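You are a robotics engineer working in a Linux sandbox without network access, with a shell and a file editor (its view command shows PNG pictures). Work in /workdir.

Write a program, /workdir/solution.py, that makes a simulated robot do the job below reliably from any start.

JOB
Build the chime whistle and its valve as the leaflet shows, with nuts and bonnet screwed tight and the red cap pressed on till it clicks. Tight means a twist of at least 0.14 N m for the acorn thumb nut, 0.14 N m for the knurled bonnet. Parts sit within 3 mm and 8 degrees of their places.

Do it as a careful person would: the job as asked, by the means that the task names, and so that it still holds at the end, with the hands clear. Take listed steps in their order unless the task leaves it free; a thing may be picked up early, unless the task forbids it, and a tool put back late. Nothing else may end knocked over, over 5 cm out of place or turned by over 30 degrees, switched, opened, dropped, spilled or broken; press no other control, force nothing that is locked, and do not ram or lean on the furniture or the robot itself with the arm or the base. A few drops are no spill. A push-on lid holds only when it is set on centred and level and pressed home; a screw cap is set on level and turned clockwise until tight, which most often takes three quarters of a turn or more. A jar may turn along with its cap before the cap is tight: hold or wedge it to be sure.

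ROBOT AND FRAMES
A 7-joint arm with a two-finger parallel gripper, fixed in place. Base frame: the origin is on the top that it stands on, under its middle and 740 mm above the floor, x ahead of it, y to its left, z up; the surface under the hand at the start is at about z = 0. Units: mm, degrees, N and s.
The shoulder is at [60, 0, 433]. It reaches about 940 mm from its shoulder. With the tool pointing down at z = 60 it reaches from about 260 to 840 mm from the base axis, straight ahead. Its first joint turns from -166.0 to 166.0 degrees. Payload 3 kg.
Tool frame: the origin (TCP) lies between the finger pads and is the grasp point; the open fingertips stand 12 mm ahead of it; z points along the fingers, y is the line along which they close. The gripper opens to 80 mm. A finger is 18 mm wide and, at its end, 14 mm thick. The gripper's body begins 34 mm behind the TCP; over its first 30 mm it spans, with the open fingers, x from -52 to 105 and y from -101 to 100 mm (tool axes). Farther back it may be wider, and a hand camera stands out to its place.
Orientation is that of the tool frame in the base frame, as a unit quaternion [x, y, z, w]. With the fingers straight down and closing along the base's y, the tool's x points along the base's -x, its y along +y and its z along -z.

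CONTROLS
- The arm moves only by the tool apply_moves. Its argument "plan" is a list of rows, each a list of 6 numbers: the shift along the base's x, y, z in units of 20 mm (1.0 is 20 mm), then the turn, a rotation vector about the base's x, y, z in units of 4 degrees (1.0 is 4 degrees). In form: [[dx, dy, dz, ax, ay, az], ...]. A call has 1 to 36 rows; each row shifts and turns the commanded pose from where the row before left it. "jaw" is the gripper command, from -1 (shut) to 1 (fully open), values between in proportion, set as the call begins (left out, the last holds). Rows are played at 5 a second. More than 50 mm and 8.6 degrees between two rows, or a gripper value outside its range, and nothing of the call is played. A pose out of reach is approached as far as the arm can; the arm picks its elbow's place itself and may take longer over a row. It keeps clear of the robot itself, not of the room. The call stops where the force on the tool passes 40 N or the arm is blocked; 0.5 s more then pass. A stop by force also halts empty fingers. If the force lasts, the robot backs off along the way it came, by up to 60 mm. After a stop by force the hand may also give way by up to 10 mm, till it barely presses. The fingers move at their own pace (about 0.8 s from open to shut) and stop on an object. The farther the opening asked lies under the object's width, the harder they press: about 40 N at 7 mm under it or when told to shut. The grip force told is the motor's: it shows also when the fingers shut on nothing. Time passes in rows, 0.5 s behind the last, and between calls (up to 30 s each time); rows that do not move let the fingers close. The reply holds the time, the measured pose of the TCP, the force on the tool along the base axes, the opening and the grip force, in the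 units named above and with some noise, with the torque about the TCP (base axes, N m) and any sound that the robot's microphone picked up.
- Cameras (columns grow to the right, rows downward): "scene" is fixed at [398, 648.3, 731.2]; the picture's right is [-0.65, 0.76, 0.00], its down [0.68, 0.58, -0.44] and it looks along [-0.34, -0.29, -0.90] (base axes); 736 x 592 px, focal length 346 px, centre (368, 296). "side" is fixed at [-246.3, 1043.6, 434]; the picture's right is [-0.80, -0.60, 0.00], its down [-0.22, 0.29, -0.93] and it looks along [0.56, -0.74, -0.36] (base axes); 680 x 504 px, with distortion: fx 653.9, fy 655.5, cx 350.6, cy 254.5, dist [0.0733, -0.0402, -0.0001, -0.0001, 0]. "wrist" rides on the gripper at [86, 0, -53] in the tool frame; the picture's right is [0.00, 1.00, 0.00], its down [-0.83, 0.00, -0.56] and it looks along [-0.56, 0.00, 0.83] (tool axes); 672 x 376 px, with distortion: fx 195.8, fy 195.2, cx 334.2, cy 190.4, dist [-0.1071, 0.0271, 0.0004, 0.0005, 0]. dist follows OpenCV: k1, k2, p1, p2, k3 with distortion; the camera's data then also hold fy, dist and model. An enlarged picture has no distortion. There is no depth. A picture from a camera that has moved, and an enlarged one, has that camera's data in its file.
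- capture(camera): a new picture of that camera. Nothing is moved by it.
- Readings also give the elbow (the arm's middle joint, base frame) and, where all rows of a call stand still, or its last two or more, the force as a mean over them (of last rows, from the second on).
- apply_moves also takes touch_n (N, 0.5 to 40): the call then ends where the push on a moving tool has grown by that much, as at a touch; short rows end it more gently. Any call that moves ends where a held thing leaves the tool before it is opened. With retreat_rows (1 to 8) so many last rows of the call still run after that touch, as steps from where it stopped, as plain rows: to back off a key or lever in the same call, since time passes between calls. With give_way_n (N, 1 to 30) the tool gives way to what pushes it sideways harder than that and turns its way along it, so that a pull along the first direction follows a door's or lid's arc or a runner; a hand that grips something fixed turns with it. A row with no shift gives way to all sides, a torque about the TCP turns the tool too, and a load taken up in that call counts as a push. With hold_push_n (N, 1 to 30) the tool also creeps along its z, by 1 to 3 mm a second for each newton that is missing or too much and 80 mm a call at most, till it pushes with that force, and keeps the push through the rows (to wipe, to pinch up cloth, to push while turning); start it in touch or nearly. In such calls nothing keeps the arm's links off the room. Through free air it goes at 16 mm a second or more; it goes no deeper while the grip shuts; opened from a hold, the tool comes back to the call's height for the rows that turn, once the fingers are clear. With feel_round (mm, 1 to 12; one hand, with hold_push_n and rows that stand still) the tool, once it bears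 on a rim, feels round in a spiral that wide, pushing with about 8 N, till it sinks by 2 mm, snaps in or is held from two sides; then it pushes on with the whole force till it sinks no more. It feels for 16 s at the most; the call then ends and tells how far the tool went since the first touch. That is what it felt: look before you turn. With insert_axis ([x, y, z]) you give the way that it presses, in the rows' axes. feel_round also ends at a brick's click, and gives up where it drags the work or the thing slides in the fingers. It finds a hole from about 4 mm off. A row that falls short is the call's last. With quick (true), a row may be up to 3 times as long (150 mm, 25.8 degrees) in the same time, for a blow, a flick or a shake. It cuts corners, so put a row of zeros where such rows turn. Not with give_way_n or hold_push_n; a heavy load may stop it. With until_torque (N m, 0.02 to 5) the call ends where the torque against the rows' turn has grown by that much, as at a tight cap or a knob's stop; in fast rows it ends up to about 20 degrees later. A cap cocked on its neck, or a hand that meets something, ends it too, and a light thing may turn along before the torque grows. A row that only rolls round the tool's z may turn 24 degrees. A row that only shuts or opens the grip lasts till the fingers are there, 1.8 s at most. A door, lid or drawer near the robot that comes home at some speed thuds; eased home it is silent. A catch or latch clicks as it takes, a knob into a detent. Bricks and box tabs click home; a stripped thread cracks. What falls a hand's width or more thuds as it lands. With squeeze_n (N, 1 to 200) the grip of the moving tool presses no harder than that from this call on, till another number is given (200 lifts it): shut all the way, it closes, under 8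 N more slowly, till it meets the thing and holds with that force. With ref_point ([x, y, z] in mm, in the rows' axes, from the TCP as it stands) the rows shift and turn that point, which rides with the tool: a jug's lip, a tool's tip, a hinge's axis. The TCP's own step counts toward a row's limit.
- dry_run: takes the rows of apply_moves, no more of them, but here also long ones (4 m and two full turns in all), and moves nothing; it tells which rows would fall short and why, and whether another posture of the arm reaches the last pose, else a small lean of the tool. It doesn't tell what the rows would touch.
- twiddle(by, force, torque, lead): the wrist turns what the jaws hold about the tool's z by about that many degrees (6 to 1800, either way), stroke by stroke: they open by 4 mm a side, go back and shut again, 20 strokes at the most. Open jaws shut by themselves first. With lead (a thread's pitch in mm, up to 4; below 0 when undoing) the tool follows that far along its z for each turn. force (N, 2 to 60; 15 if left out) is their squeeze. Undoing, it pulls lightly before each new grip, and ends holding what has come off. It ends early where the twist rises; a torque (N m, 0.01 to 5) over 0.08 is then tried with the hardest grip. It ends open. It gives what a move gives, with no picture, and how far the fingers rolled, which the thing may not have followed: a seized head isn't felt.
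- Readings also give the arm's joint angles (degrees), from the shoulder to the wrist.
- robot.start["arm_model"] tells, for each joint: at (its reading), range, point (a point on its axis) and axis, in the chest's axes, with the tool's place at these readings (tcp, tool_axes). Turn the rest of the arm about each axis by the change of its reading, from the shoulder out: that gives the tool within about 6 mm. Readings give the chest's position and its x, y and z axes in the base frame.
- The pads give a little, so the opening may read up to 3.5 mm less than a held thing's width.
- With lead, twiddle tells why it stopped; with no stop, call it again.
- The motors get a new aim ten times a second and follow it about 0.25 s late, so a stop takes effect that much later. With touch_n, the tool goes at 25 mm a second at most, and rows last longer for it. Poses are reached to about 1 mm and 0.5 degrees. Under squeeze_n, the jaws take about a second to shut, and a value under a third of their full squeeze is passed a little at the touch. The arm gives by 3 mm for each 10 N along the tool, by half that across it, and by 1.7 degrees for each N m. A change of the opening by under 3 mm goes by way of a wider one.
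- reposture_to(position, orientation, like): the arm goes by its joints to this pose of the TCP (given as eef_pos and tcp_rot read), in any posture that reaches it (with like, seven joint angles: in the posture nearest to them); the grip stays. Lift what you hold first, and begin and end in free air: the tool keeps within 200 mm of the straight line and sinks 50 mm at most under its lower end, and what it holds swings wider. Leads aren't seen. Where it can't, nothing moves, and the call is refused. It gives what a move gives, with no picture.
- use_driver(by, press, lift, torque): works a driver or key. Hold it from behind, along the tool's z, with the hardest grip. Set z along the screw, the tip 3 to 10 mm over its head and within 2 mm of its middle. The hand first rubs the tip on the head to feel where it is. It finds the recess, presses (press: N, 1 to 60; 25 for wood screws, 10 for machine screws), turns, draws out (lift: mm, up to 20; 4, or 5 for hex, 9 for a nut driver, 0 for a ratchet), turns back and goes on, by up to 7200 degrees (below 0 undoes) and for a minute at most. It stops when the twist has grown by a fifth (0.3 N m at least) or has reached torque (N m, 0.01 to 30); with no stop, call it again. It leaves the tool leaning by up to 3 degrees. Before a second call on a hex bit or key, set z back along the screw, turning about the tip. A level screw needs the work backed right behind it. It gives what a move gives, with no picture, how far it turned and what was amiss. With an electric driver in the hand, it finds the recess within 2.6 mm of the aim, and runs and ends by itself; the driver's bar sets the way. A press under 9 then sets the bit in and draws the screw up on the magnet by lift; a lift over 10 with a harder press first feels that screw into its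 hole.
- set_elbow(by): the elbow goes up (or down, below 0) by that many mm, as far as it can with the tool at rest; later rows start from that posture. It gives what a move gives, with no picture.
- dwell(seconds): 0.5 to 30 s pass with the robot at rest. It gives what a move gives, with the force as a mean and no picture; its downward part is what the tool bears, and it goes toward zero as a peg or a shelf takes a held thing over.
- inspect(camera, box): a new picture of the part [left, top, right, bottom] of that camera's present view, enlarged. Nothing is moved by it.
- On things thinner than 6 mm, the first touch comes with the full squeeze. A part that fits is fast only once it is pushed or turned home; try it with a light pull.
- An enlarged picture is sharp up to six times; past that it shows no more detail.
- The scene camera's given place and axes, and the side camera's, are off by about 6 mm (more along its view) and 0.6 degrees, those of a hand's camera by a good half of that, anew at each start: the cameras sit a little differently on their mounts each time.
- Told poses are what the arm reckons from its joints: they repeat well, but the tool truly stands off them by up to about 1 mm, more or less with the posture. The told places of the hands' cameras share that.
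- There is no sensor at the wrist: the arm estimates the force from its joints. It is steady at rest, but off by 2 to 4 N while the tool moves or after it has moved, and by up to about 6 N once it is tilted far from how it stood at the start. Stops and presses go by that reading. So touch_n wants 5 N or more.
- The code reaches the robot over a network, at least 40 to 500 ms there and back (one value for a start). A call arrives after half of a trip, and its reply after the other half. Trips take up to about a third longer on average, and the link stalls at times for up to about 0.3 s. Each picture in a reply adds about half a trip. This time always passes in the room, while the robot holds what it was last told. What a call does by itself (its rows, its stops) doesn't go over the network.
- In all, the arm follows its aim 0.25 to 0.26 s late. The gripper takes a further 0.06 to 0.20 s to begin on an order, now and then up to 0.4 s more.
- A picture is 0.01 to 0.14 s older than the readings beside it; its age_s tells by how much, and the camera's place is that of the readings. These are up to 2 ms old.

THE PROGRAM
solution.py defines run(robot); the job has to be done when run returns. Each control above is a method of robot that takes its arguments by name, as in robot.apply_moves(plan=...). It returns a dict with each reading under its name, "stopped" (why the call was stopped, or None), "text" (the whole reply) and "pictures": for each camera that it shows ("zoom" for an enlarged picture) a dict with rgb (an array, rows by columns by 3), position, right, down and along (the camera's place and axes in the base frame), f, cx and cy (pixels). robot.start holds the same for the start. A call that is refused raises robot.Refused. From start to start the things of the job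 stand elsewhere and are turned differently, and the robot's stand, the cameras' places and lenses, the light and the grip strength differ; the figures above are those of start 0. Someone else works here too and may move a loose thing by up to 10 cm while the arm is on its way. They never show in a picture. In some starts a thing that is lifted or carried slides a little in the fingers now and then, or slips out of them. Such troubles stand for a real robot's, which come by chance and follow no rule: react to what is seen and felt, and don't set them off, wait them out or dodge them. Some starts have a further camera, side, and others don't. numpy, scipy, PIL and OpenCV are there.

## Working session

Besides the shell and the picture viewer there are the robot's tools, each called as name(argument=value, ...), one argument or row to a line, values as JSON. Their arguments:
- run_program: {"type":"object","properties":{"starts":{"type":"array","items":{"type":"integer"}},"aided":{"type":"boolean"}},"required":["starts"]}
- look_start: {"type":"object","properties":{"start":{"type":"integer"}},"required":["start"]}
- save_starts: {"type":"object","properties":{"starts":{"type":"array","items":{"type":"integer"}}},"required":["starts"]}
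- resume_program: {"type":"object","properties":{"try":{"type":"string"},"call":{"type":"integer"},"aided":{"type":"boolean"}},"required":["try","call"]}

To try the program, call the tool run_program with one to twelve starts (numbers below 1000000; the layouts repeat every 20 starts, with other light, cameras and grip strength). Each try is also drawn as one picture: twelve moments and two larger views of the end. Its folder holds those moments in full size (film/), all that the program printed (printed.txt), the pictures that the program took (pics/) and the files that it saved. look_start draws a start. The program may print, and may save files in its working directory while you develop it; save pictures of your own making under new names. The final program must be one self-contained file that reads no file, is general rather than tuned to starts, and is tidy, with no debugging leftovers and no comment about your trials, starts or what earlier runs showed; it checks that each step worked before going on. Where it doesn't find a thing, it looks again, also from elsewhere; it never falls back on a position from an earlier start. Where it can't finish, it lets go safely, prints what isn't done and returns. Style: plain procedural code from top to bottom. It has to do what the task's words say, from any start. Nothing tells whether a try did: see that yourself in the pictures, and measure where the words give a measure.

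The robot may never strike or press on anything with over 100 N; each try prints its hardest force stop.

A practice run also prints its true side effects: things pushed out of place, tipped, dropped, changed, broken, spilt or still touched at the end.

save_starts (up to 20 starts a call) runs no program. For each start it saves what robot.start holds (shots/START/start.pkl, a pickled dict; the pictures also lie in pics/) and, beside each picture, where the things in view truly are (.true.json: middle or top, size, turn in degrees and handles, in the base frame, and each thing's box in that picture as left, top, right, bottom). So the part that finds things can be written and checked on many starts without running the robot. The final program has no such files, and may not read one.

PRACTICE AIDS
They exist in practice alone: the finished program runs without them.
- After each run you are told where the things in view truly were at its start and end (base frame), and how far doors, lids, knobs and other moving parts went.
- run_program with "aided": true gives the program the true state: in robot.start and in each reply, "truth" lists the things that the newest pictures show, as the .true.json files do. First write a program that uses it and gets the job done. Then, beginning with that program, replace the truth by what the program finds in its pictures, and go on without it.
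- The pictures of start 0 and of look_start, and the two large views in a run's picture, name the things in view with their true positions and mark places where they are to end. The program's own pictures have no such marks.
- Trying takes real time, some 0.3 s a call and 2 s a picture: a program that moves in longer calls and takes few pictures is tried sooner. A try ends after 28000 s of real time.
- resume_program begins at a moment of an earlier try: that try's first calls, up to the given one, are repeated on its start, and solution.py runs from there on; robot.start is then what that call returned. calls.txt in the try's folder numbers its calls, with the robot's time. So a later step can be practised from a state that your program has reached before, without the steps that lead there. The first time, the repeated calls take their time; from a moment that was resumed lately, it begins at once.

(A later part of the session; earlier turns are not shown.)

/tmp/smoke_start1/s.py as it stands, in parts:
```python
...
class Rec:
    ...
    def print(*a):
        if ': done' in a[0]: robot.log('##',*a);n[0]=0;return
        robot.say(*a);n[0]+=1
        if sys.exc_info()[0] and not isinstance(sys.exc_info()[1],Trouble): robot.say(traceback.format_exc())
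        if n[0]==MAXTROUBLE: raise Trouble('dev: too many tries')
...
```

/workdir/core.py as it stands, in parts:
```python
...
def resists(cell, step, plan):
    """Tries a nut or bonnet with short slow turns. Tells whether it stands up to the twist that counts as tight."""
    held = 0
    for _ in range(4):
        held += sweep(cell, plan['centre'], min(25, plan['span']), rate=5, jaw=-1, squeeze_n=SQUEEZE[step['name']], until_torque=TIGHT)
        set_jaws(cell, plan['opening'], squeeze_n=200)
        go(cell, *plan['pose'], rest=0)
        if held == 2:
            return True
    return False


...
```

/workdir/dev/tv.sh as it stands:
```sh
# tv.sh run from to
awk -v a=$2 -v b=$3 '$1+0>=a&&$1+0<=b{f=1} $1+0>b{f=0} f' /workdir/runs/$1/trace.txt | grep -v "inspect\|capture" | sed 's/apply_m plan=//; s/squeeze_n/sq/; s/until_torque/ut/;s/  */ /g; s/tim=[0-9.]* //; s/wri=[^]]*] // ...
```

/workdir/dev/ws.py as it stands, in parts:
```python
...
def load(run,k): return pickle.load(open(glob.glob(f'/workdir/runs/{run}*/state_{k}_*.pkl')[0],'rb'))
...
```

```bash
cd /workdir; grep -n "##" runs/031_start308*/trace.txt | head -20; sed 's/apply_m plan=//; s/squeeze_n/sq/; s/until_torque/ut/;s/  */ /g; s/tim=[0-9.]* //; s/; the commanded pose.*//; s/, / /g' runs/031_start308*/trace.txt | awk '$1+0>=385&&$1+0<=486{f=1} $1+0>486{f=0} f' | cut -c1-190 | sed 's/joi=.*//'
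```

```text
87:## small chamber: the small chamber was not gripped
117:## small chamber: done
122:## middle chamber: the middle chamber is not where it was
152:## middle chamber: done
178:## large chamber: done
201:## small spindle: done
226:## middle spindle: done
251:## large spindle: done
274:## small bell: done
298:## middle bell: done
322:## large bell: done
387:## nut on the small bell: done
518:## nut on the middle bell: the nut does not get tight
668:## nut on the middle bell: the nut does not get tight
818:## nut on the middle bell: the nut does not get tight
968:## nut on the middle bell: the nut does not get tight
978:## nut on the middle bell: the manifold has moved
1126:## nut on the middle bell: the nut does not get tight
1136:## nut on the middle bell: the manifold has moved
1292:## nut on the middle bell: the nut does not get tight
385 4x[ 0. 0. -40. 0. 0. 0.] -> eef=[245.6 363.8 164.4] for=[0.9 -0.2 0.1] wri=[0.1 0.15 -0.31] ope=18.4 
386 inspect box=[296 227 374 314] ->
387 inspect box=[319 192 359 232] ->
388 1x[ 3.1 -17.9 0.1 -1.5 -0.3 0. ] -> eef=[248.7 344.9 164.2] for=[0.0 -0.1 -0.4] wri=[0.02 0.16 -0.31] ope=18.4 
389 3x[ 0. 0. -17.7 0. 0. 0. ] -> eef=[248.8 345.4 146.7] for=[1.2 -0.7 -1.3] wri=[0.08 0.14 -0.31] ope=18.4 
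390 3x[ 0. 0. -8.5 0. 0. 0. ] touch_n=12 -> eef=[248.3 345.1 140.6] for=[0.9 -0.1 0.3] wri=[0.04 0.15 -0.24] ope=18.4 
 TEXT stopped in row 3: the force on the tool changed by as much as was asked
391 1x[-0.2 -0. -1.2 -0. -0. 0.1] -> eef=[248.3 345.1 140.6] for=[0.3 -1.2 3.3] wri=[0.05 0.1 -0.27] ope=18.4 
392 23x[ 1.9 -1.2 0. 0. 0. -90. ] -> eef=[250.6 343.5 140.5] for=[0.2 -3.8 4.0] wri=[-0.17 0.08 -0.2] ope=18.4 
393 1x[0. 0. 0. 0. 0. 0.] jaw=-0.3 -> eef=[250.5 343.5 140.5] for=[-0.7 -0.8 0.5] wri=[-0.09 0.12 -0.23] ope=28.8 
394 2x[ 0. 0. 20. 0. 0. 0.] -> eef=[249.5 344.0 159.2] for=[-0.6 -0.3 -0.4] wri=[-0.11 0.13 -0.28] ope=28.8 
395 4x[ 0. 0. 25. 0. 0. 0.] -> eef=[249.7 344.0 184.3] for=[-0.8 -0.4 0.2] wri=[-0.06 -0.05 -0.33] ope=28.8 
396 inspect box=[303 200 365 263] ->
397 repostu -> eef=[256.9 338.5 180.3] for=[0.2 0.7 -0.4] wri=[0.07 0.12 -0.21] ope=28.8 
398 repostu -> eef=[249.6 343.4 184.2] for=[0.2 0.1 0.5] wri=[0.09 0.03 -0.24] ope=28.8 
399 3x[ 0. 0. -0. 0. 0. 0.] jaw=-0.17 -> eef=[249.6 343.4 184.1] for=[0.5 0.1 0.7] wri=[0.07 0.06 -0.24] ope=33.6 
400 inspect box=[242 2 490 234] ->
401 1x[ 0.2 0. -22. 0. 0. 0. ] jaw=-0.32 -> eef=[249.2 343.3 162.1] for=[0.3 -0.6 0.4] wri=[0.12 0.13 -0.04] ope=27.6 
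402 7x[ 0. 0. -28. 0. 0. 0.] touch_n=10 -> eef=[249.3 343.6 134.6] for=[-0.8 0.9 0.2] wri=[-0.17 -0.1 -0.13] ope=27.6 
403 13x[ 0. 0. -0.8 0. 0. -273.6] jaw=-1 sq=34 -> eef=[248.4 343.3 133.7] for=[-2.9 -3.8 5.2] wri=[0.11 0.07 -0.14] ope=19.2 
404 13x[ 0. 0. 0.8 0. 0. 273.6] jaw=-0.32 sq=200 -> eef=[249.2 343.5 133.9] for=[0.7 -1.3 0.2] wri=[0.05 -0.09 -0.23] ope=27.2 
405 13x[ 0. 0. -0.8 0. 0. -273.6] jaw=-1 sq=34 -> eef=[248.4 343.3 133.3] for=[-3.4 -2.4 1.2] wri=[-0.02 0.04 -0.23] ope=19.2 
406 13x[ 0. 0. 0.8 0. 0. 273.6] jaw=-0.32 sq=200 -> eef=[249.1 343.9 133.6] for=[0.0 -1.3 -0.4] wri=[0.06 0.08 -0.27] ope=27.2 
407 13x[ 0. 0. -0.8 0. 0. -273.6] jaw=-1 sq=34 -> eef=[248.1 343.4 133.1] for=[-3.5 -0.7 0.8] wri=[-0.01 0.1 -0.18] ope=19.2 
408 13x[ 0. 0. 0.8 0. 0. 273.6] jaw=-0.32 sq=200 -> eef=[249.1 344.0 133.6] for=[0.1 -0.1 -0.4] wri=[0.01 0.13 -0.22] ope=27.2 
409 13x[ 0. 0. -0.8 0. 0. -273.6] jaw=-1 sq=34 -> eef=[247.9 343.3 133.0] for=[-4.0 -0.7 0.9] wri=[-0.07 -0.07 -0.27] ope=19.2 
410 13x[ 0. 0. 0.8 0. 0. 273.6] jaw=-0.32 sq=200 -> eef=[249.2 343.9 133.8] for=[0.9 -0.1 0.5] wri=[0.02 0.04 -0.2] ope=27.2 
411 13x[ 0. 0. -0.8 0. 0. -273.6] jaw=-1 sq=34 -> eef=[248.2 343.3 133.1] for=[-4.4 -1.2 0.5] wri=[0.17 -0.13 -0.18] ope=19.2 
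412 13x[ 0. 0. 0.8 0. 0. 273.6] jaw=-0.32 sq=200 -> eef=[249.4 343.4 134.0] for=[1.0 -0.5 -0.4] wri=[0.06 0.19 -0.13] ope=27.2 
413 13x[ 0. 0. -0.8 0. 0. -273.6] jaw=-1 sq=34 -> eef=[248.1 343.2 133.1] for=[-3.9 -1.5 2.7] wri=[0.02 0.16 -0.22] ope=18.8 
414 13x[ 0. 0. 0.8 0. 0. 273.6] jaw=-0.32 sq=200 -> eef=[249.8 343.4 134.0] for=[0.3 -0.1 -0.3] wri=[0.02 0.03 -0.4] ope=26.8 
415 13x[ 0. 0. -0.8 0. 0. -273.6] jaw=-1 sq=34 -> eef=[248.3 343.3 133.2] for=[-3.5 -1.0 -0.2] wri=[-0.06 0.24 -0.15] ope=18.4 
416 13x[ 0. 0. 0.8 0. 0. 273.6] jaw=-0.32 sq=200 -> eef=[249.1 343.9 133.8] for=[-0.3 0.4 0.5] wri=[0.04 -0.03 -0.33] ope=27.6 
417 13x[ 0. 0. -0.8 0. 0. -273.6] jaw=-1 sq=34 -> eef=[249.8 342.9 132.9] for=[1.6 -3.8 1.7] wri=[0.04 0.15 -0.01] ope=18.8 
418 13x[ 0. 0. 0.8 0. 0. 273.6] jaw=-0.32 sq=200 -> eef=[250.0 343.1 134.0] for=[0.2 -0.1 0.0] wri=[-0.03 0.07 -0.25] ope=26.8 
419 13x[ 0. 0. -0.8 0. 0. -273.6] jaw=-1 sq=34 -> eef=[249.6 342.7 133.1] for=[2.1 -3.6 0.2] wri=[0.06 0.08 -0.12] ope=18.8 
420 13x[ 0. 0. 0.8 0. 0. 273.6] jaw=-0.32 sq=200 -> eef=[248.9 343.4 133.7] for=[0.0 0.6 -0.3] wri=[-0.06 0.0 -0.27] ope=26.8 
421 13x[ 0. 0. -0.8 0. 0. -273.6] jaw=-1 sq=34 -> eef=[249.8 342.9 132.9] for=[1.5 -4.8 0.8] wri=[-0.01 0.07 0.01] ope=18.8 
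422 13x[ 0. 0. 0.8 0. 0. 273.6] jaw=-0.32 sq=200 -> eef=[249.5 343.5 133.8] for=[-1.0 1.2 -0.5] wri=[-0.14 0.0 -0.36] ope=27.6 
423 6x[ 0. 0. 0. 0. 0. -25.] jaw=-1 sq=34 ut=0.14 -> eef=[248.8 343.6 133.9] for=[-1.6 1.5 0.8] wri=[0.07 0.1 -0.06] ope=19.2 
424 1x[0. 0. 0. 0. 0. 0.] jaw=-0.32 sq=200 -> eef=[249.1 343.6 133.7] for=[1.4 -0.7 0.0] wri=[0.16 0.21 -0.18] ope=27.2 
425 4x[ 0. 0. 0. 0. 0. 25.] -> eef=[249.2 343.2 133.6] for=[0.1 -0.5 0.2] wri=[0.1 0.09 -0.27] ope=27.2 
426 6x[ 0. 0. 0. 0. 0. -25.] jaw=-1 sq=34 ut=0.14 -> eef=[249.0 343.8 133.7] for=[-3.6 -0.1 1.7] wri=[0.01 -0.07 -0.1] ope=19.2 
427 1x[0. 0. 0. 0. 0. 0.] jaw=-0.32 sq=200 -> eef=[249.7 343.0 133.9] for=[-0.3 0.9 0.7] wri=[-0.06 0.04 -0.17] ope=27.2 
428 4x[ 0. 0. 0. 0. 0. 25.] -> eef=[249.3 343.2 134.0] for=[0.3 0.2 -0.2] wri=[0.1 0.04 -0.27] ope=27.2 
429 6x[ 0. 0. 0. 0. 0. -25.] jaw=-1 sq=34 ut=0.14 -> eef=[248.8 343.5 134.3] for=[-1.7 0.3 -0.9] wri=[0.19 0.09 -0.18] ope=19.2 
430 1x[0. 0. 0. 0. 0. 0.] jaw=-0.32 sq=200 -> eef=[249.4 343.9 134.1] for=[-0.4 -0.3 0.5] wri=[0.1 -0.02 -0.2] ope=27.2 
431 4x[ 0. 0. 0. 0. 0. 25.] -> eef=[249.8 343.4 134.1] for=[0.2 0.1 0.1] wri=[-0.18 0.09 -0.24] ope=27.2 
432 6x[ 0. 0. 0. 0. 0. -25.] jaw=-1 sq=34 ut=0.14 -> eef=[248.8 343.9 134.3] for=[0.0 -0.2 0.6] wri=[-0.08 0.02 -0.29] ope=18.8 
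 TEXT stopped in row 5: the torque grew by the amount asked
433 1x[0. 0. 0. 0. 0. 0.] jaw=-0.32 sq=200 -> eef=[248.8 343.8 133.9] for=[0.5 0.0 0.1] wri=[-0.11 0.09 -0.2] ope=26.8 
434 2x[ 0.4 -0.6 -0.3 0. 0. 10.6] -> eef=[249.3 343.4 133.8] for=[0.2 -0.5 0.4] wri=[-0.04 -0.09 -0.22] ope=26.8 
435 9x[ 0. 0. -0.5 0. 0. -180. ] jaw=-1 sq=34 -> eef=[248.6 343.0 133.3] for=[-2.2 -2.5 1.6] wri=[0.01 0.08 -0.05] ope=18.4 
436 9x[ 0. 0. 0.5 0. 0. 180. ] jaw=-0.32 sq=200 -> eef=[249.1 343.5 133.6] for=[0.7 0.3 0.0] wri=[-0.15 -0.01 -0.16] ope=27.6 
437 9x[ 0. 0. -0.5 0. 0. -180. ] jaw=-1 sq=34 -> eef=[248.1 342.8 133.4] for=[-2.9 -1.7 4.3] wri=[0.01 0.15 -0.04] ope=18.4 
438 9x[ 0. 0. 0.5 0. 0. 180. ] jaw=-0.32 sq=200 -> eef=[248.6 343.3 133.6] for=[-0.5 0.3 1.6] wri=[-0.03 -0.04 -0.23] ope=27.6 
439 6x[ 0. 0. 0. 0. 0. -25.] jaw=-1 sq=34 ut=0.14 -> eef=[248.4 343.2 133.7] for=[-5.1 2.1 -0.6] wri=[-0.03 0.09 -0.21] ope=19.2 
440 1x[0. 0. 0. 0. 0. 0.] jaw=-0.32 sq=200 -> eef=[248.4 343.2 133.7] for=[0.6 0.9 -0.6] wri=[-0.11 0.05 -0.35] ope=27.2 
441 4x[ 0. 0. 0. 0. 0. 25.] -> eef=[249.4 343.2 133.7] for=[1.0 1.3 0.2] wri=[-0.1 0.17 -0.19] ope=27.2 
442 6x[ 0. 0. 0. 0. 0. -25.] jaw=-1 sq=34 ut=0.14 -> eef=[248.4 343.7 133.4] for=[-2.6 2.9 0.6] wri=[-0.08 0.03 0.05] ope=19.2 
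443 1x[0. 0. 0. 0. 0. 0.] jaw=-0.32 sq=200 -> eef=[249.3 342.8 133.3] for=[0.1 -0.1 0.0] wri=[-0.06 0.05 -0.21] ope=27.2 
444 4x[ 0. 0. 0. 0. 0. 25.] -> eef=[249.0 343.1 133.3] for=[0.1 0.8 1.5] wri=[-0.09 -0.06 -0.3] ope=27.2 
445 6x[ 0. 0. 0. 0. 0. -25.] jaw=-1 sq=34 ut=0.14 -> eef=[248.1 343.2 133.4] for=[-3.4 1.9 0.4] wri=[-0.13 -0.05 0.01] ope=19.2 
446 1x[0. 0. 0. 0. 0. 0.] jaw=-0.32 sq=200 -> eef=[248.1 343.2 133.3] for=[0.7 0.6 0.6] wri=[-0.17 0.05 -0.22] ope=27.2 
447 4x[ 0. 0. 0. 0. 0. 25.] -> eef=[249.0 343.2 134.3] for=[0.2 -0.2 0.9] wri=[0.01 0.03 -0.29] ope=27.2 
448 6x[ 0. 0. 0. 0. 0. -25.] jaw=-1 sq=34 ut=0.14 -> eef=[248.3 343.8 133.6] for=[-2.2 3.0 -0.2] wri=[0.0 0.18 0.01] ope=19.2 
449 1x[0. 0. 0. 0. 0. 0.] jaw=-0.32 sq=200 -> eef=[249.0 342.7 133.6] for=[0.2 -0.1 0.0] wri=[0.0 0.11 -0.15] ope=27.2 
450 4x[ 0. 0. 0. 0. 0. 25.] -> eef=[248.5 343.1 133.6] for=[-0.8 0.2 0.4] wri=[-0.06 -0.08 -0.41] ope=27.2 
451 9x[ 0. 0. -0.5 0. 0. -180. ] jaw=-1 sq=34 -> eef=[248.1 342.7 133.2] for=[-3.7 -1.7 1.3] wri=[-0.1 -0.2 -0.27] ope=18.8 
452 9x[ 0. 0. 0.5 0. 0. 180. ] jaw=-0.32 sq=200 -> eef=[248.7 343.4 133.8] for=[0.9 -0.5 0.3] wri=[0.09 0.12 -0.22] ope=27.6 
453 9x[ 0. 0. -0.5 0. 0. -180. ] jaw=-1 sq=34 -> eef=[247.9 342.5 133.3] for=[-4.6 -1.5 1.4] wri=[-0.09 0.15 -0.11] ope=18.8 
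454 9x[ 0. 0. 0.5 0. 0. 180. ] jaw=-0.32 sq=200 -> eef=[249.1 343.5 134.2] for=[0.6 0.0 0.5] wri=[-0.15 0.15 -0.33] ope=27.6 
455 6x[ 0. 0. 0. 0. 0. -25.] jaw=-1 sq=34 ut=0.14 -> eef=[247.8 343.3 134.1] for=[-3.4 1.9 0.8] wri=[0.1 0.21 -0.13] ope=19.2 
456 1x[0. 0. 0. 0. 0. 0.] jaw=-0.32 sq=200 -> eef=[247.9 343.3 134.1] for=[0.6 0.5 0.9] wri=[-0.05 0.02 -0.35] ope=27.2 
457 4x[ 0. 0. 0. 0. 0. 25.] -> eef=[248.9 342.6 134.1] for=[-0.8 1.3 0.3] wri=[-0.27 -0.02 -0.32] ope=27.2 
458 6x[ 0. 0. 0. 0. 0. -25.] jaw=-1 sq=34 ut=0.14 -> eef=[247.8 343.5 134.1] for=[-4.8 2.7 -0.2] wri=[-0.15 -0.04 -0.07] ope=18.8 
459 1x[0. 0. 0. 0. 0. 0.] jaw=-0.32 sq=200 -> eef=[247.8 343.5 134.1] for=[0.7 0.7 0.2] wri=[-0.02 0.08 -0.26] ope=26.8 
460 4x[ 0. 0. 0. 0. 0. 25.] -> eef=[249.1 343.0 133.4] for=[1.1 -0.2 1.1] wri=[0.17 0.03 -0.22] ope=26.8 
461 6x[ 0. 0. 0. 0. 0. -25.] jaw=-1 sq=34 ut=0.14 -> eef=[247.8 343.5 133.6] for=[-5.5 0.9 0.9] wri=[0.1 -0.07 0.02] ope=19.2 
462 1x[0. 0. 0. 0. 0. 0.] jaw=-0.32 sq=200 -> eef=[247.9 343.5 133.6] for=[0.0 0.0 1.2] wri=[0.02 -0.09 -0.27] ope=27.2 
463 4x[ 0. 0. 0. 0. 0. 25.] -> eef=[249.2 342.8 133.4] for=[0.7 0.2 -0.7] wri=[-0.06 0.15 -0.28] ope=27.2 
464 6x[ 0. 0. 0. 0. 0. -25.] jaw=-1 sq=34 ut=0.14 -> eef=[247.9 343.5 133.4] for=[-3.8 0.6 1.4] wri=[-0.02 -0.07 -0.05] ope=19.2 
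465 1x[0. 0. 0. 0. 0. 0.] jaw=-0.32 sq=200 -> eef=[247.9 343.5 133.4] for=[0.1 -0.4 0.1] wri=[0.02 -0.05 -0.21] ope=27.2 
466 4x[ 0. 0. 0. 0. 0. 25.] -> eef=[248.7 343.6 134.2] for=[0.2 0.4 -0.6] wri=[-0.15 -0.02 -0.24] ope=27.2 
467 9x[ 0. 0. -0.5 0. 0. -180. ] jaw=-1 sq=34 -> eef=[247.8 342.5 133.2] for=[-7.2 -1.4 1.6] wri=[-0.06 -0.01 -0.31] ope=18.8 
468 9x[ 0. 0. 0.5 0. 0. 180. ] jaw=-0.32 sq=200 -> eef=[249.3 342.9 133.7] for=[-0.6 -0.1 1.1] wri=[0.03 0.03 -0.29] ope=26.8 
469 9x[ 0. 0. -0.5 0. 0. -180. ] jaw=-1 sq=34 -> eef=[248.2 344.1 134.2] for=[1.5 0.2 1.0] wri=[0.21 0.12 -0.22] ope=18.8 
 TEXT stops so far: 1 the hardest at 40 N | stopped in row 4: the force on the tool passed its limit at 40 N (the readings are from after the stop)
470 1x[0. 0. 0. 0. 0. 0.] jaw=-0.32 sq=200 -> eef=[248.2 344.1 134.2] for=[0.6 1.2 1.0] wri=[0.02 0.01 -0.36] ope=26.8 
 TEXT stops so far: 1 the hardest at 40 N
471 1x[ 1. -0.8 -0.2 0.1 -0.3 -0.2] -> eef=[248.5 342.7 134.1] for=[0.5 0.6 0.3] wri=[0.04 0.09 -0.4] ope=26.8 
 TEXT stops so far: 1 the hardest at 40 N
472 3x[ 0. 0. 0. 0. 0. 25.] jaw=-0.32 sq=200 -> eef=[249.3 343.5 134.2] for=[0.3 -0.2 0.5] wri=[0.07 0.16 -0.2] ope=26.8 
 TEXT stops so far: 1 the hardest at 40 N
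473 6x[ 0. 0. 0. 0. 0. -25.] jaw=-1 sq=34 ut=0.14 -> eef=[247.8 343.3 134.3] for=[-3.2 1.0 1.3] wri=[-0.02 0.01 0.0] ope=18.8 
 TEXT stops so far: 1 the hardest at 40 N
474 1x[0. 0. 0. 0. 0. 0.] jaw=-0.32 sq=200 -> eef=[249.4 343.0 134.1] for=[1.2 -0.2 0.8] wri=[-0.06 0.14 -0.18] ope=26.8 
 TEXT stops so far: 1 the hardest at 40 N
475 4x[ 0. 0. 0. 0. 0. 25.] -> eef=[249.2 343.2 134.2] for=[0.7 1.0 0.0] wri=[0.02 0.08 -0.16] ope=26.8 
 TEXT stops so far: 1 the hardest at 40 N
476 6x[ 0. 0. 0. 0. 0. -25.] jaw=-1 sq=34 ut=0.14 -> eef=[247.7 343.3 134.2] for=[-4.0 1.2 0.5] wri=[0.05 -0.01 -0.08] ope=18.8 
 TEXT stops so far: 1 the hardest at 40 N
477 1x[0. 0. 0. 0. 0. 0.] jaw=-0.32 sq=200 -> eef=[247.8 343.3 134.2] for=[0.3 -0.4 0.3] wri=[0.04 0.03 -0.34] ope=26.8 
 TEXT stops so far: 1 the hardest at 40 N
478 4x[ 0. 0. 0. 0. 0. 25.] -> eef=[249.0 343.4 134.1] for=[-0.6 0.0 0.7] wri=[-0.14 0.11 -0.18] ope=26.8 
 TEXT stops so far: 1 the hardest at 40 N
479 6x[ 0. 0. 0. 0. 0. -25.] jaw=-1 sq=34 ut=0.14 -> eef=[247.6 343.3 134.1] for=[0.5 -0.1 0.3] wri=[-0.1 0.03 -0.28] ope=18.4 
 TEXT stops so far: 1 the hardest at 40 N | stopped in row 5: the torque grew by the amount asked
480 1x[0. 0. 0. 0. 0. 0.] jaw=-0.32 sq=200 -> eef=[247.6 343.3 134.1] for=[-0.1 -0.5 -0.2] wri=[0.03 0.12 -0.26] ope=27.6 
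 TEXT stops so far: 1 the hardest at 40 N
481 2x[ 1.6 0. -0.1 0.2 -0. 13.5] -> eef=[248.7 342.8 133.9] for=[0.6 -0.4 0.2] wri=[0.03 0.14 -0.23] ope=27.6 
 TEXT stops so far: 1 the hardest at 40 N
482 6x[ 0. 0. 0. 0. 0. -25.] jaw=-1 sq=34 ut=0.14 -> eef=[247.6 343.5 134.1] for=[-2.6 0.8 0.9] wri=[0.0 0.02 -0.07] ope=18.8 
 TEXT stops so far: 1 the hardest at 40 N
483 1x[0. 0. 0. 0. 0. 0.] jaw=-0.32 sq=200 -> eef=[248.9 343.2 134.1] for=[0.6 -0.1 0.5] wri=[-0.04 -0.05 -0.28] ope=26.8 
 TEXT stops so far: 1 the hardest at 40 N
484 4x[ 0. 0. 0. 0. 0. 25.] -> eef=[249.0 343.0 134.1] for=[1.0 0.6 -0.4] wri=[-0.09 0.11 -0.18] ope=26.8 
 TEXT stops so far: 1 the hardest at 40 N
## nut on the middle bell: the nut does not get tight
485 2x[ 0. 0. 20. 0. 0. 0.] -> eef=[248.9 342.6 153.8] for=[0.3 0.6 0.1] wri=[-0.07 0.01 -0.34] ope=26.8 
 TEXT stops so far: 1 the hardest at 40 N
486 4x[ 0. 0. 28. 0. 0. 0.] -> eef=[249.4 342.9 182.0] for=[-0.3 0.3 -0.1] wri=[-0.04 -0.07 -0.39] ope=26.8 
 TEXT stops so far: 1 the hardest at 40 N
```

```bash
cd /workdir; cat src/12_fixtures.py | sed -n 20,47p; cat > /tmp/b.py <<'E'
import glob,pickle,sys,numpy as np
for d in sorted(glob.glob('/workdir/runs/03[1]*')+glob.glob('/workdir/runs/02[789]*')):
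    f=open(d+'/rec.pkl','rb');R=[]
    while True:
        try:
            c,a,r=pickle.load(f)
            if not isinstance(r,str): R.append((c,a,{k:v for k,v in r.items() if k not in('pictures','truth')}))
        except EOFError: break
    s='';last=-9;G=[]
    for n,(c,a,r) in enumerate(R):
        if 'until_torque' in a:
            if n-last>3: s+=' |'
            last=n
            t0=(R[n-1][2]['wrist_torque'][2]+R[n+1][2]['wrist_torque'][2]+R[n+2][2]['wrist_torque'][2])/3
            st=r['stopped']
            s+=' '+(f"S{r['text'].split('stopped in row ')[1][0]}" if st else f"{r['wrist_torque'][2]-t0:.2f}")
            G.append(r['grasp_force'])
    full=max(r.get('grasp_force',0) for c,a,r in R)
    print(d[-12:],f'{np.mean(G):.0f}/{full:.0f}' if G else '',s[:260])
E
python3 /tmp/b.py
```

```text
def step(title, name, onto, bare, entry, inside, home, drop=0.0, push=12, **more):
    """A step of the leaflet. The part goes onto something of which the top bare mm can be seen. Entry,
    inside and home are heights of its foot: as it meets that, as it is surely on, and as it sits.
    It is pushed on with up to push N and may be let go up to drop mm short of home."""
    over = onto[1] + onto[0]['height'] * UP
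    return dict(title=title, name=name, onto=onto, over=over, bare=bare, entry=entry, inside=inside, home=home, drop=drop, push=push, **more)


def leaflet_steps():
    studs = [(size, stud, STUDS[size][2]) for size, stud in zip(SIZES, FITTINGS)]
    steps = [step(f'{size} chamber', f'{size} chamber', stud, 20, tip, tip - 8, 31.8, 66) for size, stud, tip in studs]
    steps += [step(f'{size} spindle', f'{size} spindle', stud, 20, tip, tip - 8, 44.2, 20) for size, stud, tip in studs]
    for size, stud, tip in studs:
        entry = tip + 3 - SHAPES[f'{size} bell']['height']
        steps.append(step(f'{size} bell', f'{size} bell', stud, 10, entry, entry - 5, 61.0, 2))
    for size, stud, tip in studs:
        tight = 61.0 + SHAPES[f'{size} bell']['height']
        steps.append(step(f'nut on the {size} bell', 'nut', stud, 6, tip, tip + 2, tip - 1.5, tight=tight, grip=(15,)))
    spring, plunger = SHAPES['spring'], SHAPES['plunger']
    return steps + [
        step('spring', 'spring', FITTINGS[3], 8, 64, 56, 44, 10),
        step('plunger', 'plunger', (spring, VALVE - 20.6 * UP), 6, 74, 70, 65.5),
        step('bonnet', 'bonnet', (plunger, VALVE + 2 * UP), 18, 86, 62.7, 60.3, tight=56.5, grip=(27, 30, 33, 35, 37)),
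        step('red cap', 'cap', (plunger, VALVE + 2 * UP), 14, 110, 105, 101.5, push=18)]


STEPS = leaflet_steps()
027_start207 34/38  | S3 S3 | S3 S3 | S4 S4 | S3 S3
027_start208 30/39  | S3 S4 | S3 S4 | S3 S3 | S3 S3
027_start209 30/42  | S3 S3 | S4 S3 | S3 S4 | S6 0.18 S6
027_start210 29/46  | S4 S4 | S4 S4 | S5 S3 | S2 S3
027_start212 29/41  | S3 S2 | S3 S2 | S4 S4 | S6 S3
027_start214 29/30  | S5 S6 | S3 S6 | S4 S6 | S2 S4
027_start215 23/24  | 0.11 S5 S6 | S3 S4 | S4 S3 | S3 0.06 0.11 0.19 | 0.19 0.17 0.08 0.04 | 0.03 S3 S3
027_start226  
028_start221 32/34  | 0.14 S6 0.15 S5 | S5 S5 | S4 S4 | S3 S4
028_start228 30/43  | S3 S3 | S1 S3 | S1 S3 | S3 S3
028_start233 26/27  | S6 S4
028_start236 28/40  | S5 S5 | 0.09 S4 S4 | S3 S4 | S3 S2
028_start237 33/34  | S4 S2 | 0.15 S3 S3
028_start238 28/45  | S4 S6 | S4 S4 | 0.05 S2 S6 | S4 S4
028_start239 29/41  | -0.04 0.10 0.01 0.09 | S6 0.23 S5 | S5 0.13 0.07 S3 | 0.13 S6 S5 | S5 S3
028_start246 25/26  | S4 S3 | S6 S4 | S4 S4 | S3 S3
029_start233  
029_start237 31/34  | S4 S3 | S5 S3 | S4 S6 | S3 S4
029_start239  
029_start243 29/39  | S5 S5 | 0.07 0.23 0.28 S6 | 0.03 0.07 0.14 0.17 | 0.01 S3 S6 | S4 0.11 S4 | S5 S5
029_start246 25/26  | S2 S3 | S3 S2 | S3 S4 | S4 S3
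029_start249 31/34  | S3 S3 | S3 S2 | S4 S2 | S6 S2
029_start253 33/37  | S3 S3 | S4 S4 | S3 S4 | S4 S4
029_start257 34/38  | S4 S3 | S4 S4 | 0.17 S4 S4 | S4 S4
031_start300 32/33  | S3 S3 | S4 S4 | S4 S4
031_start301 28/45  | S4 -0.02 S4 | S6 S6 | -0.01 0.13 S6 S5 | 0.05 0.04 -0.07 -0.05 | 0.17 S6 0.18 S3
031_start302 30/39  | S3 S6 | S5 S3 | S2 S3 | S4 S3
031_start303 29/41  | 0.13 S4 -0.06 S3 | S6 0.17 0.09 0.12 | 0.06 S6 0.21 0.05 | 0.06 0.19 0.18 S6 | S4 S6 | S6 -0.07 S5 | 0.19 S6 S6
031_start304 28/29  | S3 S4 | S3 S2 | S3 S3 | S3 S3
031_start305 29/30  | S2 S4 | S3 S3 | S6 0.03 S3 | S3 S3
031_start306 22/23  | S3 S4 | S4 S5 | S6 S5 | S6 S6
031_start307 28/29  | 0.04 0.09 S4 S5 | S3 S4 | S3 S3 | S3 S3
031_start308 30/46  | S2 S3 | 0.21 0.14 0.06 S5 | 0.05 0.28 0.28 0.29 | 0.20 0.20 0.28 0.19 | 0.18 0.15 S5 0.16 | 0.09 0.12 0.29 0.09 | 0.26 0.23 0.29 0.17 | 0.13 S5 0.24 0.19 | 0.27 0.26 0.10 S4 | 0.17 0.05 0.21 0.13 | 0.08 0.19 0.23 0.20 | 0.23 0.13 0.12 0.08 | 0.29 0.24 0.27 
031_start309 29/41  | S3 S3 | S3 S3 | S3 S3 | S3 S3
031_start310 30/33  | S4 S3 | S4 S4 | S3 S3 | S3 S3
031_start311 32/37  | S5 S3 | S3 S4 | S4 S6 | S5 S6
```

```bash
cd /workdir; grep -n "SQUEEZE\|TIGHT\|PITCH" src/*.py | head; grep -l "crack" runs/*/trace.txt runs/*/printed.txt 2>/dev/null | head; grep -h -i "crack\|strip" runs/*/printed.txt | head; ls runs | cut -c1-3 | uniq | tr '\n' ' '; grep -h "SQUEEZE =" cores/*.py src_old*/*.py | sort | uniq -c; sed -n 1,61p src/10_shapes.py | grep -n -i "nut\|bonnet"
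```

```text
src/15_hand.py:7:SQUEEZE = {'nut': 34, 'bonnet': 28}
src/15_hand.py:8:PITCH, TIGHT = 1.0, 0.14
src/80_screw.py:30:        held += sweep(cell, plan['centre'], min(25, plan['span']), rate=5, jaw=-1, squeeze_n=SQUEEZE[step['name']], until_torque=TIGHT)
src/80_screw.py:40:    (p, R), centre, sink = plan['pose'], plan['centre'], PITCH * angle / 360
src/80_screw.py:41:    stopped = sweep(cell, centre, angle, sink, jaw=-1, squeeze_n=SQUEEZE[step['name']])
src/80_screw.py:52:    part['foot'] = part['foot'] - UP * min(PITCH * angle / 360, part['foot'][2] - step['tight'])
src/80_screw.py:69:    for turns in [(cell['built'][-1]['foot'][2] - step['tight']) / PITCH + 1.7] + [1] * 3:
002 003 004 005 006 007 008 009 010 011 012 013 014 015 016 017 018 019 020 021 022 023 024 025 026 027 028 029 030 031       5 SQUEEZE = {'nut': 28, 'bonnet': 24}
      6 SQUEEZE = {'nut': 34, 'bonnet': 28}
49:    'nut': turned([(3.3, 0), (10.1, 0), (10.1, 10), (9, 11), (5.5, 11), (3.6, 13), (5.2, 14.8), (6, 17), (5.6, 19.5),
51:                  [(0, 11, 11), (13, 25, 7)], 'brass', kind='nut', grips=[(6, 20.2), (8, 20.2), (10.3, 20.2)], rests=[117, 90], sway=3,
57:    'bonnet': turned([(9.2, 0), (13, 0), (13, 30), (10.5, 33), (3.5, 33), (3.5, 24), (9.2, 24)],
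58:                     [(0, 33, 13)], 'brass', kind='bonnet', grips=[(25, 26), (29, 26), (12, 26)]),
```

```bash
cd /workdir; cat > /tmp/c.py <<'E'
import glob,pickle,sys,numpy as np
import matplotlib
E
python3 /tmp/c.py; cat > /tmp/b2.py <<'E'
import glob,pickle,sys,numpy as np
ALL={}
for d in sorted(glob.glob('/workdir/runs/03[1]*')+glob.glob('/workdir/runs/02[789]*')):
    f=open(d+'/rec.pkl','rb');R=[]
    while True:
        try:
            c,a,r=pickle.load(f)
            if not isinstance(r,str): R.append((c,a,{k:v for k,v in r.items() if k not in('pictures','truth')}))
        except EOFError: break
    ALL[d[-12:]]=R
pickle.dump(ALL,open('/tmp/allrec.pkl','wb'))
R=ALL['031_start308']
for n in (417,423,426,432): print(R[n][1].keys(),R[n][2])
E
python3 /tmp/b2.py
```

```text
dict_keys(['plan', 'jaw', 'squeeze_n']) {'stopped': None, 'text': "time: 715.3\neef_pos: [249.8, 342.9, 132.9]\ntcp_rot: [0.15, 0.989, 0.0, 0.0]\nforce: [1.6, -3.8, 1.7]\nwrist_torque: [0.04, 0.15, -0.01]\nopening: 18.8\ngrasp_force: 32.4\njoint angles: [116.1, 26.9, -42.5, 149.8, 62.3, 20.2, 33.4]\nelbow: [23.1, 202.2, 687.0]\njoints allow a turn about the tool's z of: [90.0, -340.0]\nchest position: [-0.0, -0.1, 433.0]\nchest axes: [[1.0, 0.0, 0.0], [0.0, 1.0, 0.0], [0.0, 0.0, 1.0]]", 'time': 715.3, 'eef_pos': [249.8, 342.9, 132.9], 'tcp_rot': [0.15, 0.989, 0.0, 0.0], 'force': [1.6, -3.8, 1.7], 'wrist_torque': [0.04, 0.15, -0.01], 'opening': 18.8, 'grasp_force': 32.4, 'joint angles': [116.1, 26.9, -42.5, 149.8, 62.3, 20.2, 33.4], 'elbow': [23.1, 202.2, 687.0], "joints allow a turn about the tool's z of": [90.0, -340.0], 'chest position': [-0.0, -0.1, 433.0], 'chest axes': [[1.0, 0.0, 0.0], [0.0, 1.0, 0.0], [0.0, 0.0, 1.0]]}
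dict_keys(['plan', 'jaw', 'squeeze_n', 'until_torque']) {'stopped': None, 'text': "time: 736.3\neef_pos: [248.8, 343.6, 133.9]\ntcp_rot: [0.901, 0.434, 0.002, -0.001]\nforce: [-1.6, 1.5, 0.8]\nwrist_torque: [0.07, 0.1, -0.06]\nopening: 19.2\ngrasp_force: 32.7\njoint angles: [63.6, 17.1, -1.6, 155.4, 3.3, 7.4, -172.6]\nelbow: [137.9, 153.1, 710.9]\njoints allow a turn about the tool's z of: [340.0, -90.0]\nchest position: [-0.0, -0.1, 433.0]\nchest axes: [[1.0, 0.0, 0.0], [0.0, 1.0, 0.0], [0.0, 0.0, 1.0]]", 'time': 736.3, 'eef_pos': [248.8, 343.6, 133.9], 'tcp_rot': [0.901, 0.434, 0.002, -0.001], 'force': [-1.6, 1.5, 0.8], 'wrist_torque': [0.07, 0.1, -0.06], 'opening': 19.2, 'grasp_force': 32.7, 'joint angles': [63.6, 17.1, -1.6, 155.4, 3.3, 7.4, -172.6], 'elbow': [137.9, 153.1, 710.9], "joints allow a turn about the tool's z of": [340.0, -90.0], 'chest position': [-0.0, -0.1, 433.0], 'chest axes': [[1.0, 0.0, 0.0], [0.0, 1.0, 0.0], [0.0, 0.0, 1.0]]}
dict_keys(['plan', 'jaw', 'squeeze_n', 'until_torque']) {'stopped': None, 'text': "time: 741.0\neef_pos: [249.0, 343.8, 133.7]\ntcp_rot: [0.901, 0.433, -0.002, 0.0]\nforce: [-3.6, -0.1, 1.7]\nwrist_torque: [0.01, -0.07, -0.1]\nopening: 19.2\ngrasp_force: 33.4\njoint angles: [62.9, 17.1, -1.0, 155.2, 3.4, 7.8, -172.7]\nelbow: [140.0, 152.2, 710.9]\njoints allow a turn about the tool's z of: [340.0, -90.0]\nchest position: [-0.0, -0.1, 433.0]\nchest axes: [[1.0, 0.0, 0.0], [0.0, 1.0, 0.0], [0.0, 0.0, 1.0]]", 'time': 741.0, 'eef_pos': [249.0, 343.8, 133.7], 'tcp_rot': [0.901, 0.433, -0.002, 0.0], 'force': [-3.6, -0.1, 1.7], 'wrist_torque': [0.01, -0.07, -0.1], 'opening': 19.2, 'grasp_force': 33.4, 'joint angles': [62.9, 17.1, -1.0, 155.2, 3.4, 7.8, -172.7], 'elbow': [140.0, 152.2, 710.9], "joints allow a turn about the tool's z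 of": [340.0, -90.0], 'chest position': [-0.0, -0.1, 433.0], 'chest axes': [[1.0, 0.0, 0.0], [0.0, 1.0, 0.0], [0.0, 0.0, 1.0]]}
dict_keys(['plan', 'jaw', 'squeeze_n', 'until_torque']) {'stopped': 'stopped in row 5: the torque grew by the amount asked; the commanded pose is now the measured one', 'text': "time: 750.5\neef_pos: [248.8, 343.9, 134.3]\ntcp_rot: [0.841, 0.542, 0.0, 0.0]\nforce: [0.0, -0.2, 0.6]\nwrist_torque: [-0.08, 0.02, -0.29]\nopening: 18.8\ngrasp_force: 31.7\njoint angles: [60.0, 17.1, 0.8, 155.3, -1.8, 7.7, -183.0]\nelbow: [144.9, 148.9, 711.0]\njoints allow a turn about the tool's z of: [350.0, -70.0]\nchest position: [-0.0, -0.1, 433.0]\nchest axes: [[1.0, 0.0, 0.0], [0.0, 1.0, 0.0], [0.0, 0.0, 1.0]]\nstopped in row 5: the torque grew by the amount asked; the commanded pose is now the measured one", 'time': 750.5, 'eef_pos': [248.8, 343.9, 134.3], 'tcp_rot': [0.841, 0.542, 0.0, 0.0], 'force': [0.0, -0.2, 0.6], 'wrist_torque': [-0.08, 0.02, -0.29], 'opening': 18.8, 'grasp_force': 31.7, 'joint angles': [60.0, 17.1, 0.8, 155.3, -1.8, 7.7, -183.0], 'elbow': [144.9, 148.9, 711.0], "joints allow a turn about the tool's z of": [350.0, -70.0], 'chest position': [-0.0, -0.1, 433.0], 'chest axes': [[1.0, 0.0, 0.0], [0.0, 1.0, 0.0], [0.0, 0.0, 1.0]], 'stopped in row 5': 'the torque grew by the amount asked; the commanded pose is now the measured one'}Traceback (most recent call last):
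  File "/tmp/c.py", line 2, in <module>
    import matplotlib
ModuleNotFoundError: No module named 'matplotlib'
```

```bash
cd /workdir; cat > /tmp/b3.py <<'E'
import pickle,numpy as np
ALL=pickle.load(open('/tmp/allrec.pkl','rb'))
for k,R in ALL.items():
    free,back,slip,res,still=[],[],[],[],[];S=[];nres=0;nst=0;op=[];sess=[]
    for n,(c,a,r) in enumerate(R):
        if c!='apply_moves': continue
        tz=r['wrist_torque'][2];rot=np.sum(a['plan'],0)[5]*4
        if 'until_torque' in a:
            if S: 
                if len(S)>5: free+=S[:3];slip+=S[-2:]
                else: slip+=S
                S=[]
            nres+=1;nst+=bool(r['stopped'])
            if not r['stopped']: res.append(tz)
        elif a.get('jaw')==-1 and 'squeeze_n' in a and rot<-30 and not r['stopped']: S.append(tz);op.append(r['opening'])
        elif a.get('squeeze_n')==200 and rot>30: back.append(tz)
    if nres:
        b=np.mean(back)
        print(k,f'back {b:.2f}±{np.std(back):.2f} free {np.mean(free)-b:.2f} slip {np.mean(slip)-b:.2f}±{np.std(slip):.2f}({len(slip)}) res {np.mean(res)-b if res else 0:.2f}({len(res)}) {nst}/{nres} open {np.median(op):.1f} full {max(r.get("grasp_force",0) for c,a,r in R):.0f}')
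E
python3 /tmp/b3.py 2>/dev/null
```

```text
027_start207 back -0.07±0.10 free 0.13 slip 0.24±0.08(8) res 0.00(0) 8/8 open 19.1 full 38
027_start208 back -0.08±0.06 free -0.00 slip 0.15±0.12(8) res 0.00(0) 8/8 open 19.1 full 39
027_start209 back -0.10±0.12 free 0.14 slip 0.25±0.08(8) res 0.15(1) 8/9 open 19.1 full 42
027_start210 back 0.01±0.06 free -0.08 slip -0.04±0.14(8) res 0.00(0) 8/8 open 19.2 full 46
027_start212 back -0.01±0.09 free 0.10 slip 0.10±0.05(8) res 0.00(0) 8/8 open 19.1 full 41
027_start214 back -0.07±0.08 free 0.04 slip 0.08±0.07(8) res 0.00(0) 8/8 open 19.4 full 30
027_start215 back -0.09±0.09 free 0.05 slip 0.10±0.09(14) res 0.06(9) 9/18 open 19.3 full 24
028_start221 back 0.00±0.10 free 0.04 slip 0.04±0.12(8) res 0.17(2) 8/10 open 19.2 full 34
028_start228 back 0.04±0.09 free 0.04 slip 0.18±0.09(8) res 0.00(0) 8/8 open 19.2 full 43
028_start233 back 0.01±0.03 free 0.07 slip -0.09±0.01(2) res 0.00(0) 2/2 open 19.1 full 27
028_start236 back -0.02±0.09 free -0.01 slip 0.16±0.07(8) res 0.09(1) 8/9 open 19.1 full 40
028_start237 back -0.02±0.10 free -0.02 slip 0.10±0.05(4) res 0.10(1) 4/5 open 19.0 full 34
028_start238 back -0.03±0.06 free 0.03 slip 0.10±0.11(8) res 0.10(1) 8/9 open 19.1 full 45
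028_start239 back -0.09±0.09 free 0.06 slip 0.11±0.16(10) res 0.11(8) 8/16 open 19.2 full 41
028_start246 back 0.20±0.08 free 0.02 slip 0.09±0.10(8) res 0.00(0) 8/8 open 19.4 full 26
029_start237 back -0.01±0.09 free 0.02 slip 0.14±0.11(8) res 0.00(0) 8/8 open 19.2 full 34
029_start243 back -0.07±0.08 free -0.01 slip 0.01±0.10(12) res 0.10(9) 9/18 open 19.2 full 39
029_start246 back 0.19±0.07 free 0.04 slip 0.10±0.08(8) res 0.00(0) 8/8 open 19.4 full 26
029_start249 back 0.11±0.12 free -0.07 slip 0.07±0.12(8) res 0.00(0) 8/8 open 19.2 full 34
029_start253 back -0.11±0.11 free 0.12 slip 0.24±0.11(8) res 0.00(0) 8/8 open 19.0 full 37
029_start257 back 0.02±0.06 free 0.04 slip 0.13±0.10(8) res 0.18(1) 8/9 open 19.0 full 38
031_start300 back -0.07±0.05 free -0.02 slip 0.06±0.09(6) res 0.00(0) 6/6 open 18.9 full 33
031_start301 back -0.14±0.10 free 0.01 slip 0.10±0.11(12) res 0.07(9) 8/17 open 19.2 full 45
031_start302 back 0.04±0.11 free 0.01 slip 0.13±0.09(8) res 0.00(0) 8/8 open 19.2 full 39
031_start303 back -0.12±0.08 free 0.04 slip 0.10±0.12(13) res 0.10(13) 11/24 open 19.2 full 41
031_start304 back 0.01±0.05 free -0.00 slip 0.10±0.13(8) res 0.00(0) 8/8 open 19.1 full 29
031_start305 back 0.00±0.08 free 0.05 slip 0.16±0.08(8) res 0.04(1) 8/9 open 19.2 full 30
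031_start306 back -0.06±0.07 free 0.05 slip 0.08±0.09(8) res 0.00(0) 8/8 open 19.4 full 23
031_start307 back 0.07±0.06 free -0.00 slip 0.08±0.11(8) res 0.06(2) 8/10 open 19.2 full 29
031_start308 back -0.30±0.08 free 0.09 slip 0.13±0.11(76) res 0.15(155) 7/162 open 19.2 full 46
031_start309 back 0.11±0.06 free -0.06 slip 0.05±0.05(8) res 0.00(0) 8/8 open 19.1 full 41
031_start310 back -0.09±0.07 free -0.01 slip 0.06±0.07(8) res 0.00(0) 8/8 open 19.0 full 33
031_start311 back 0.02±0.08 free 0.03 slip -0.01±0.14(8) res 0.00(0) 8/8 open 19.1 full 37
```

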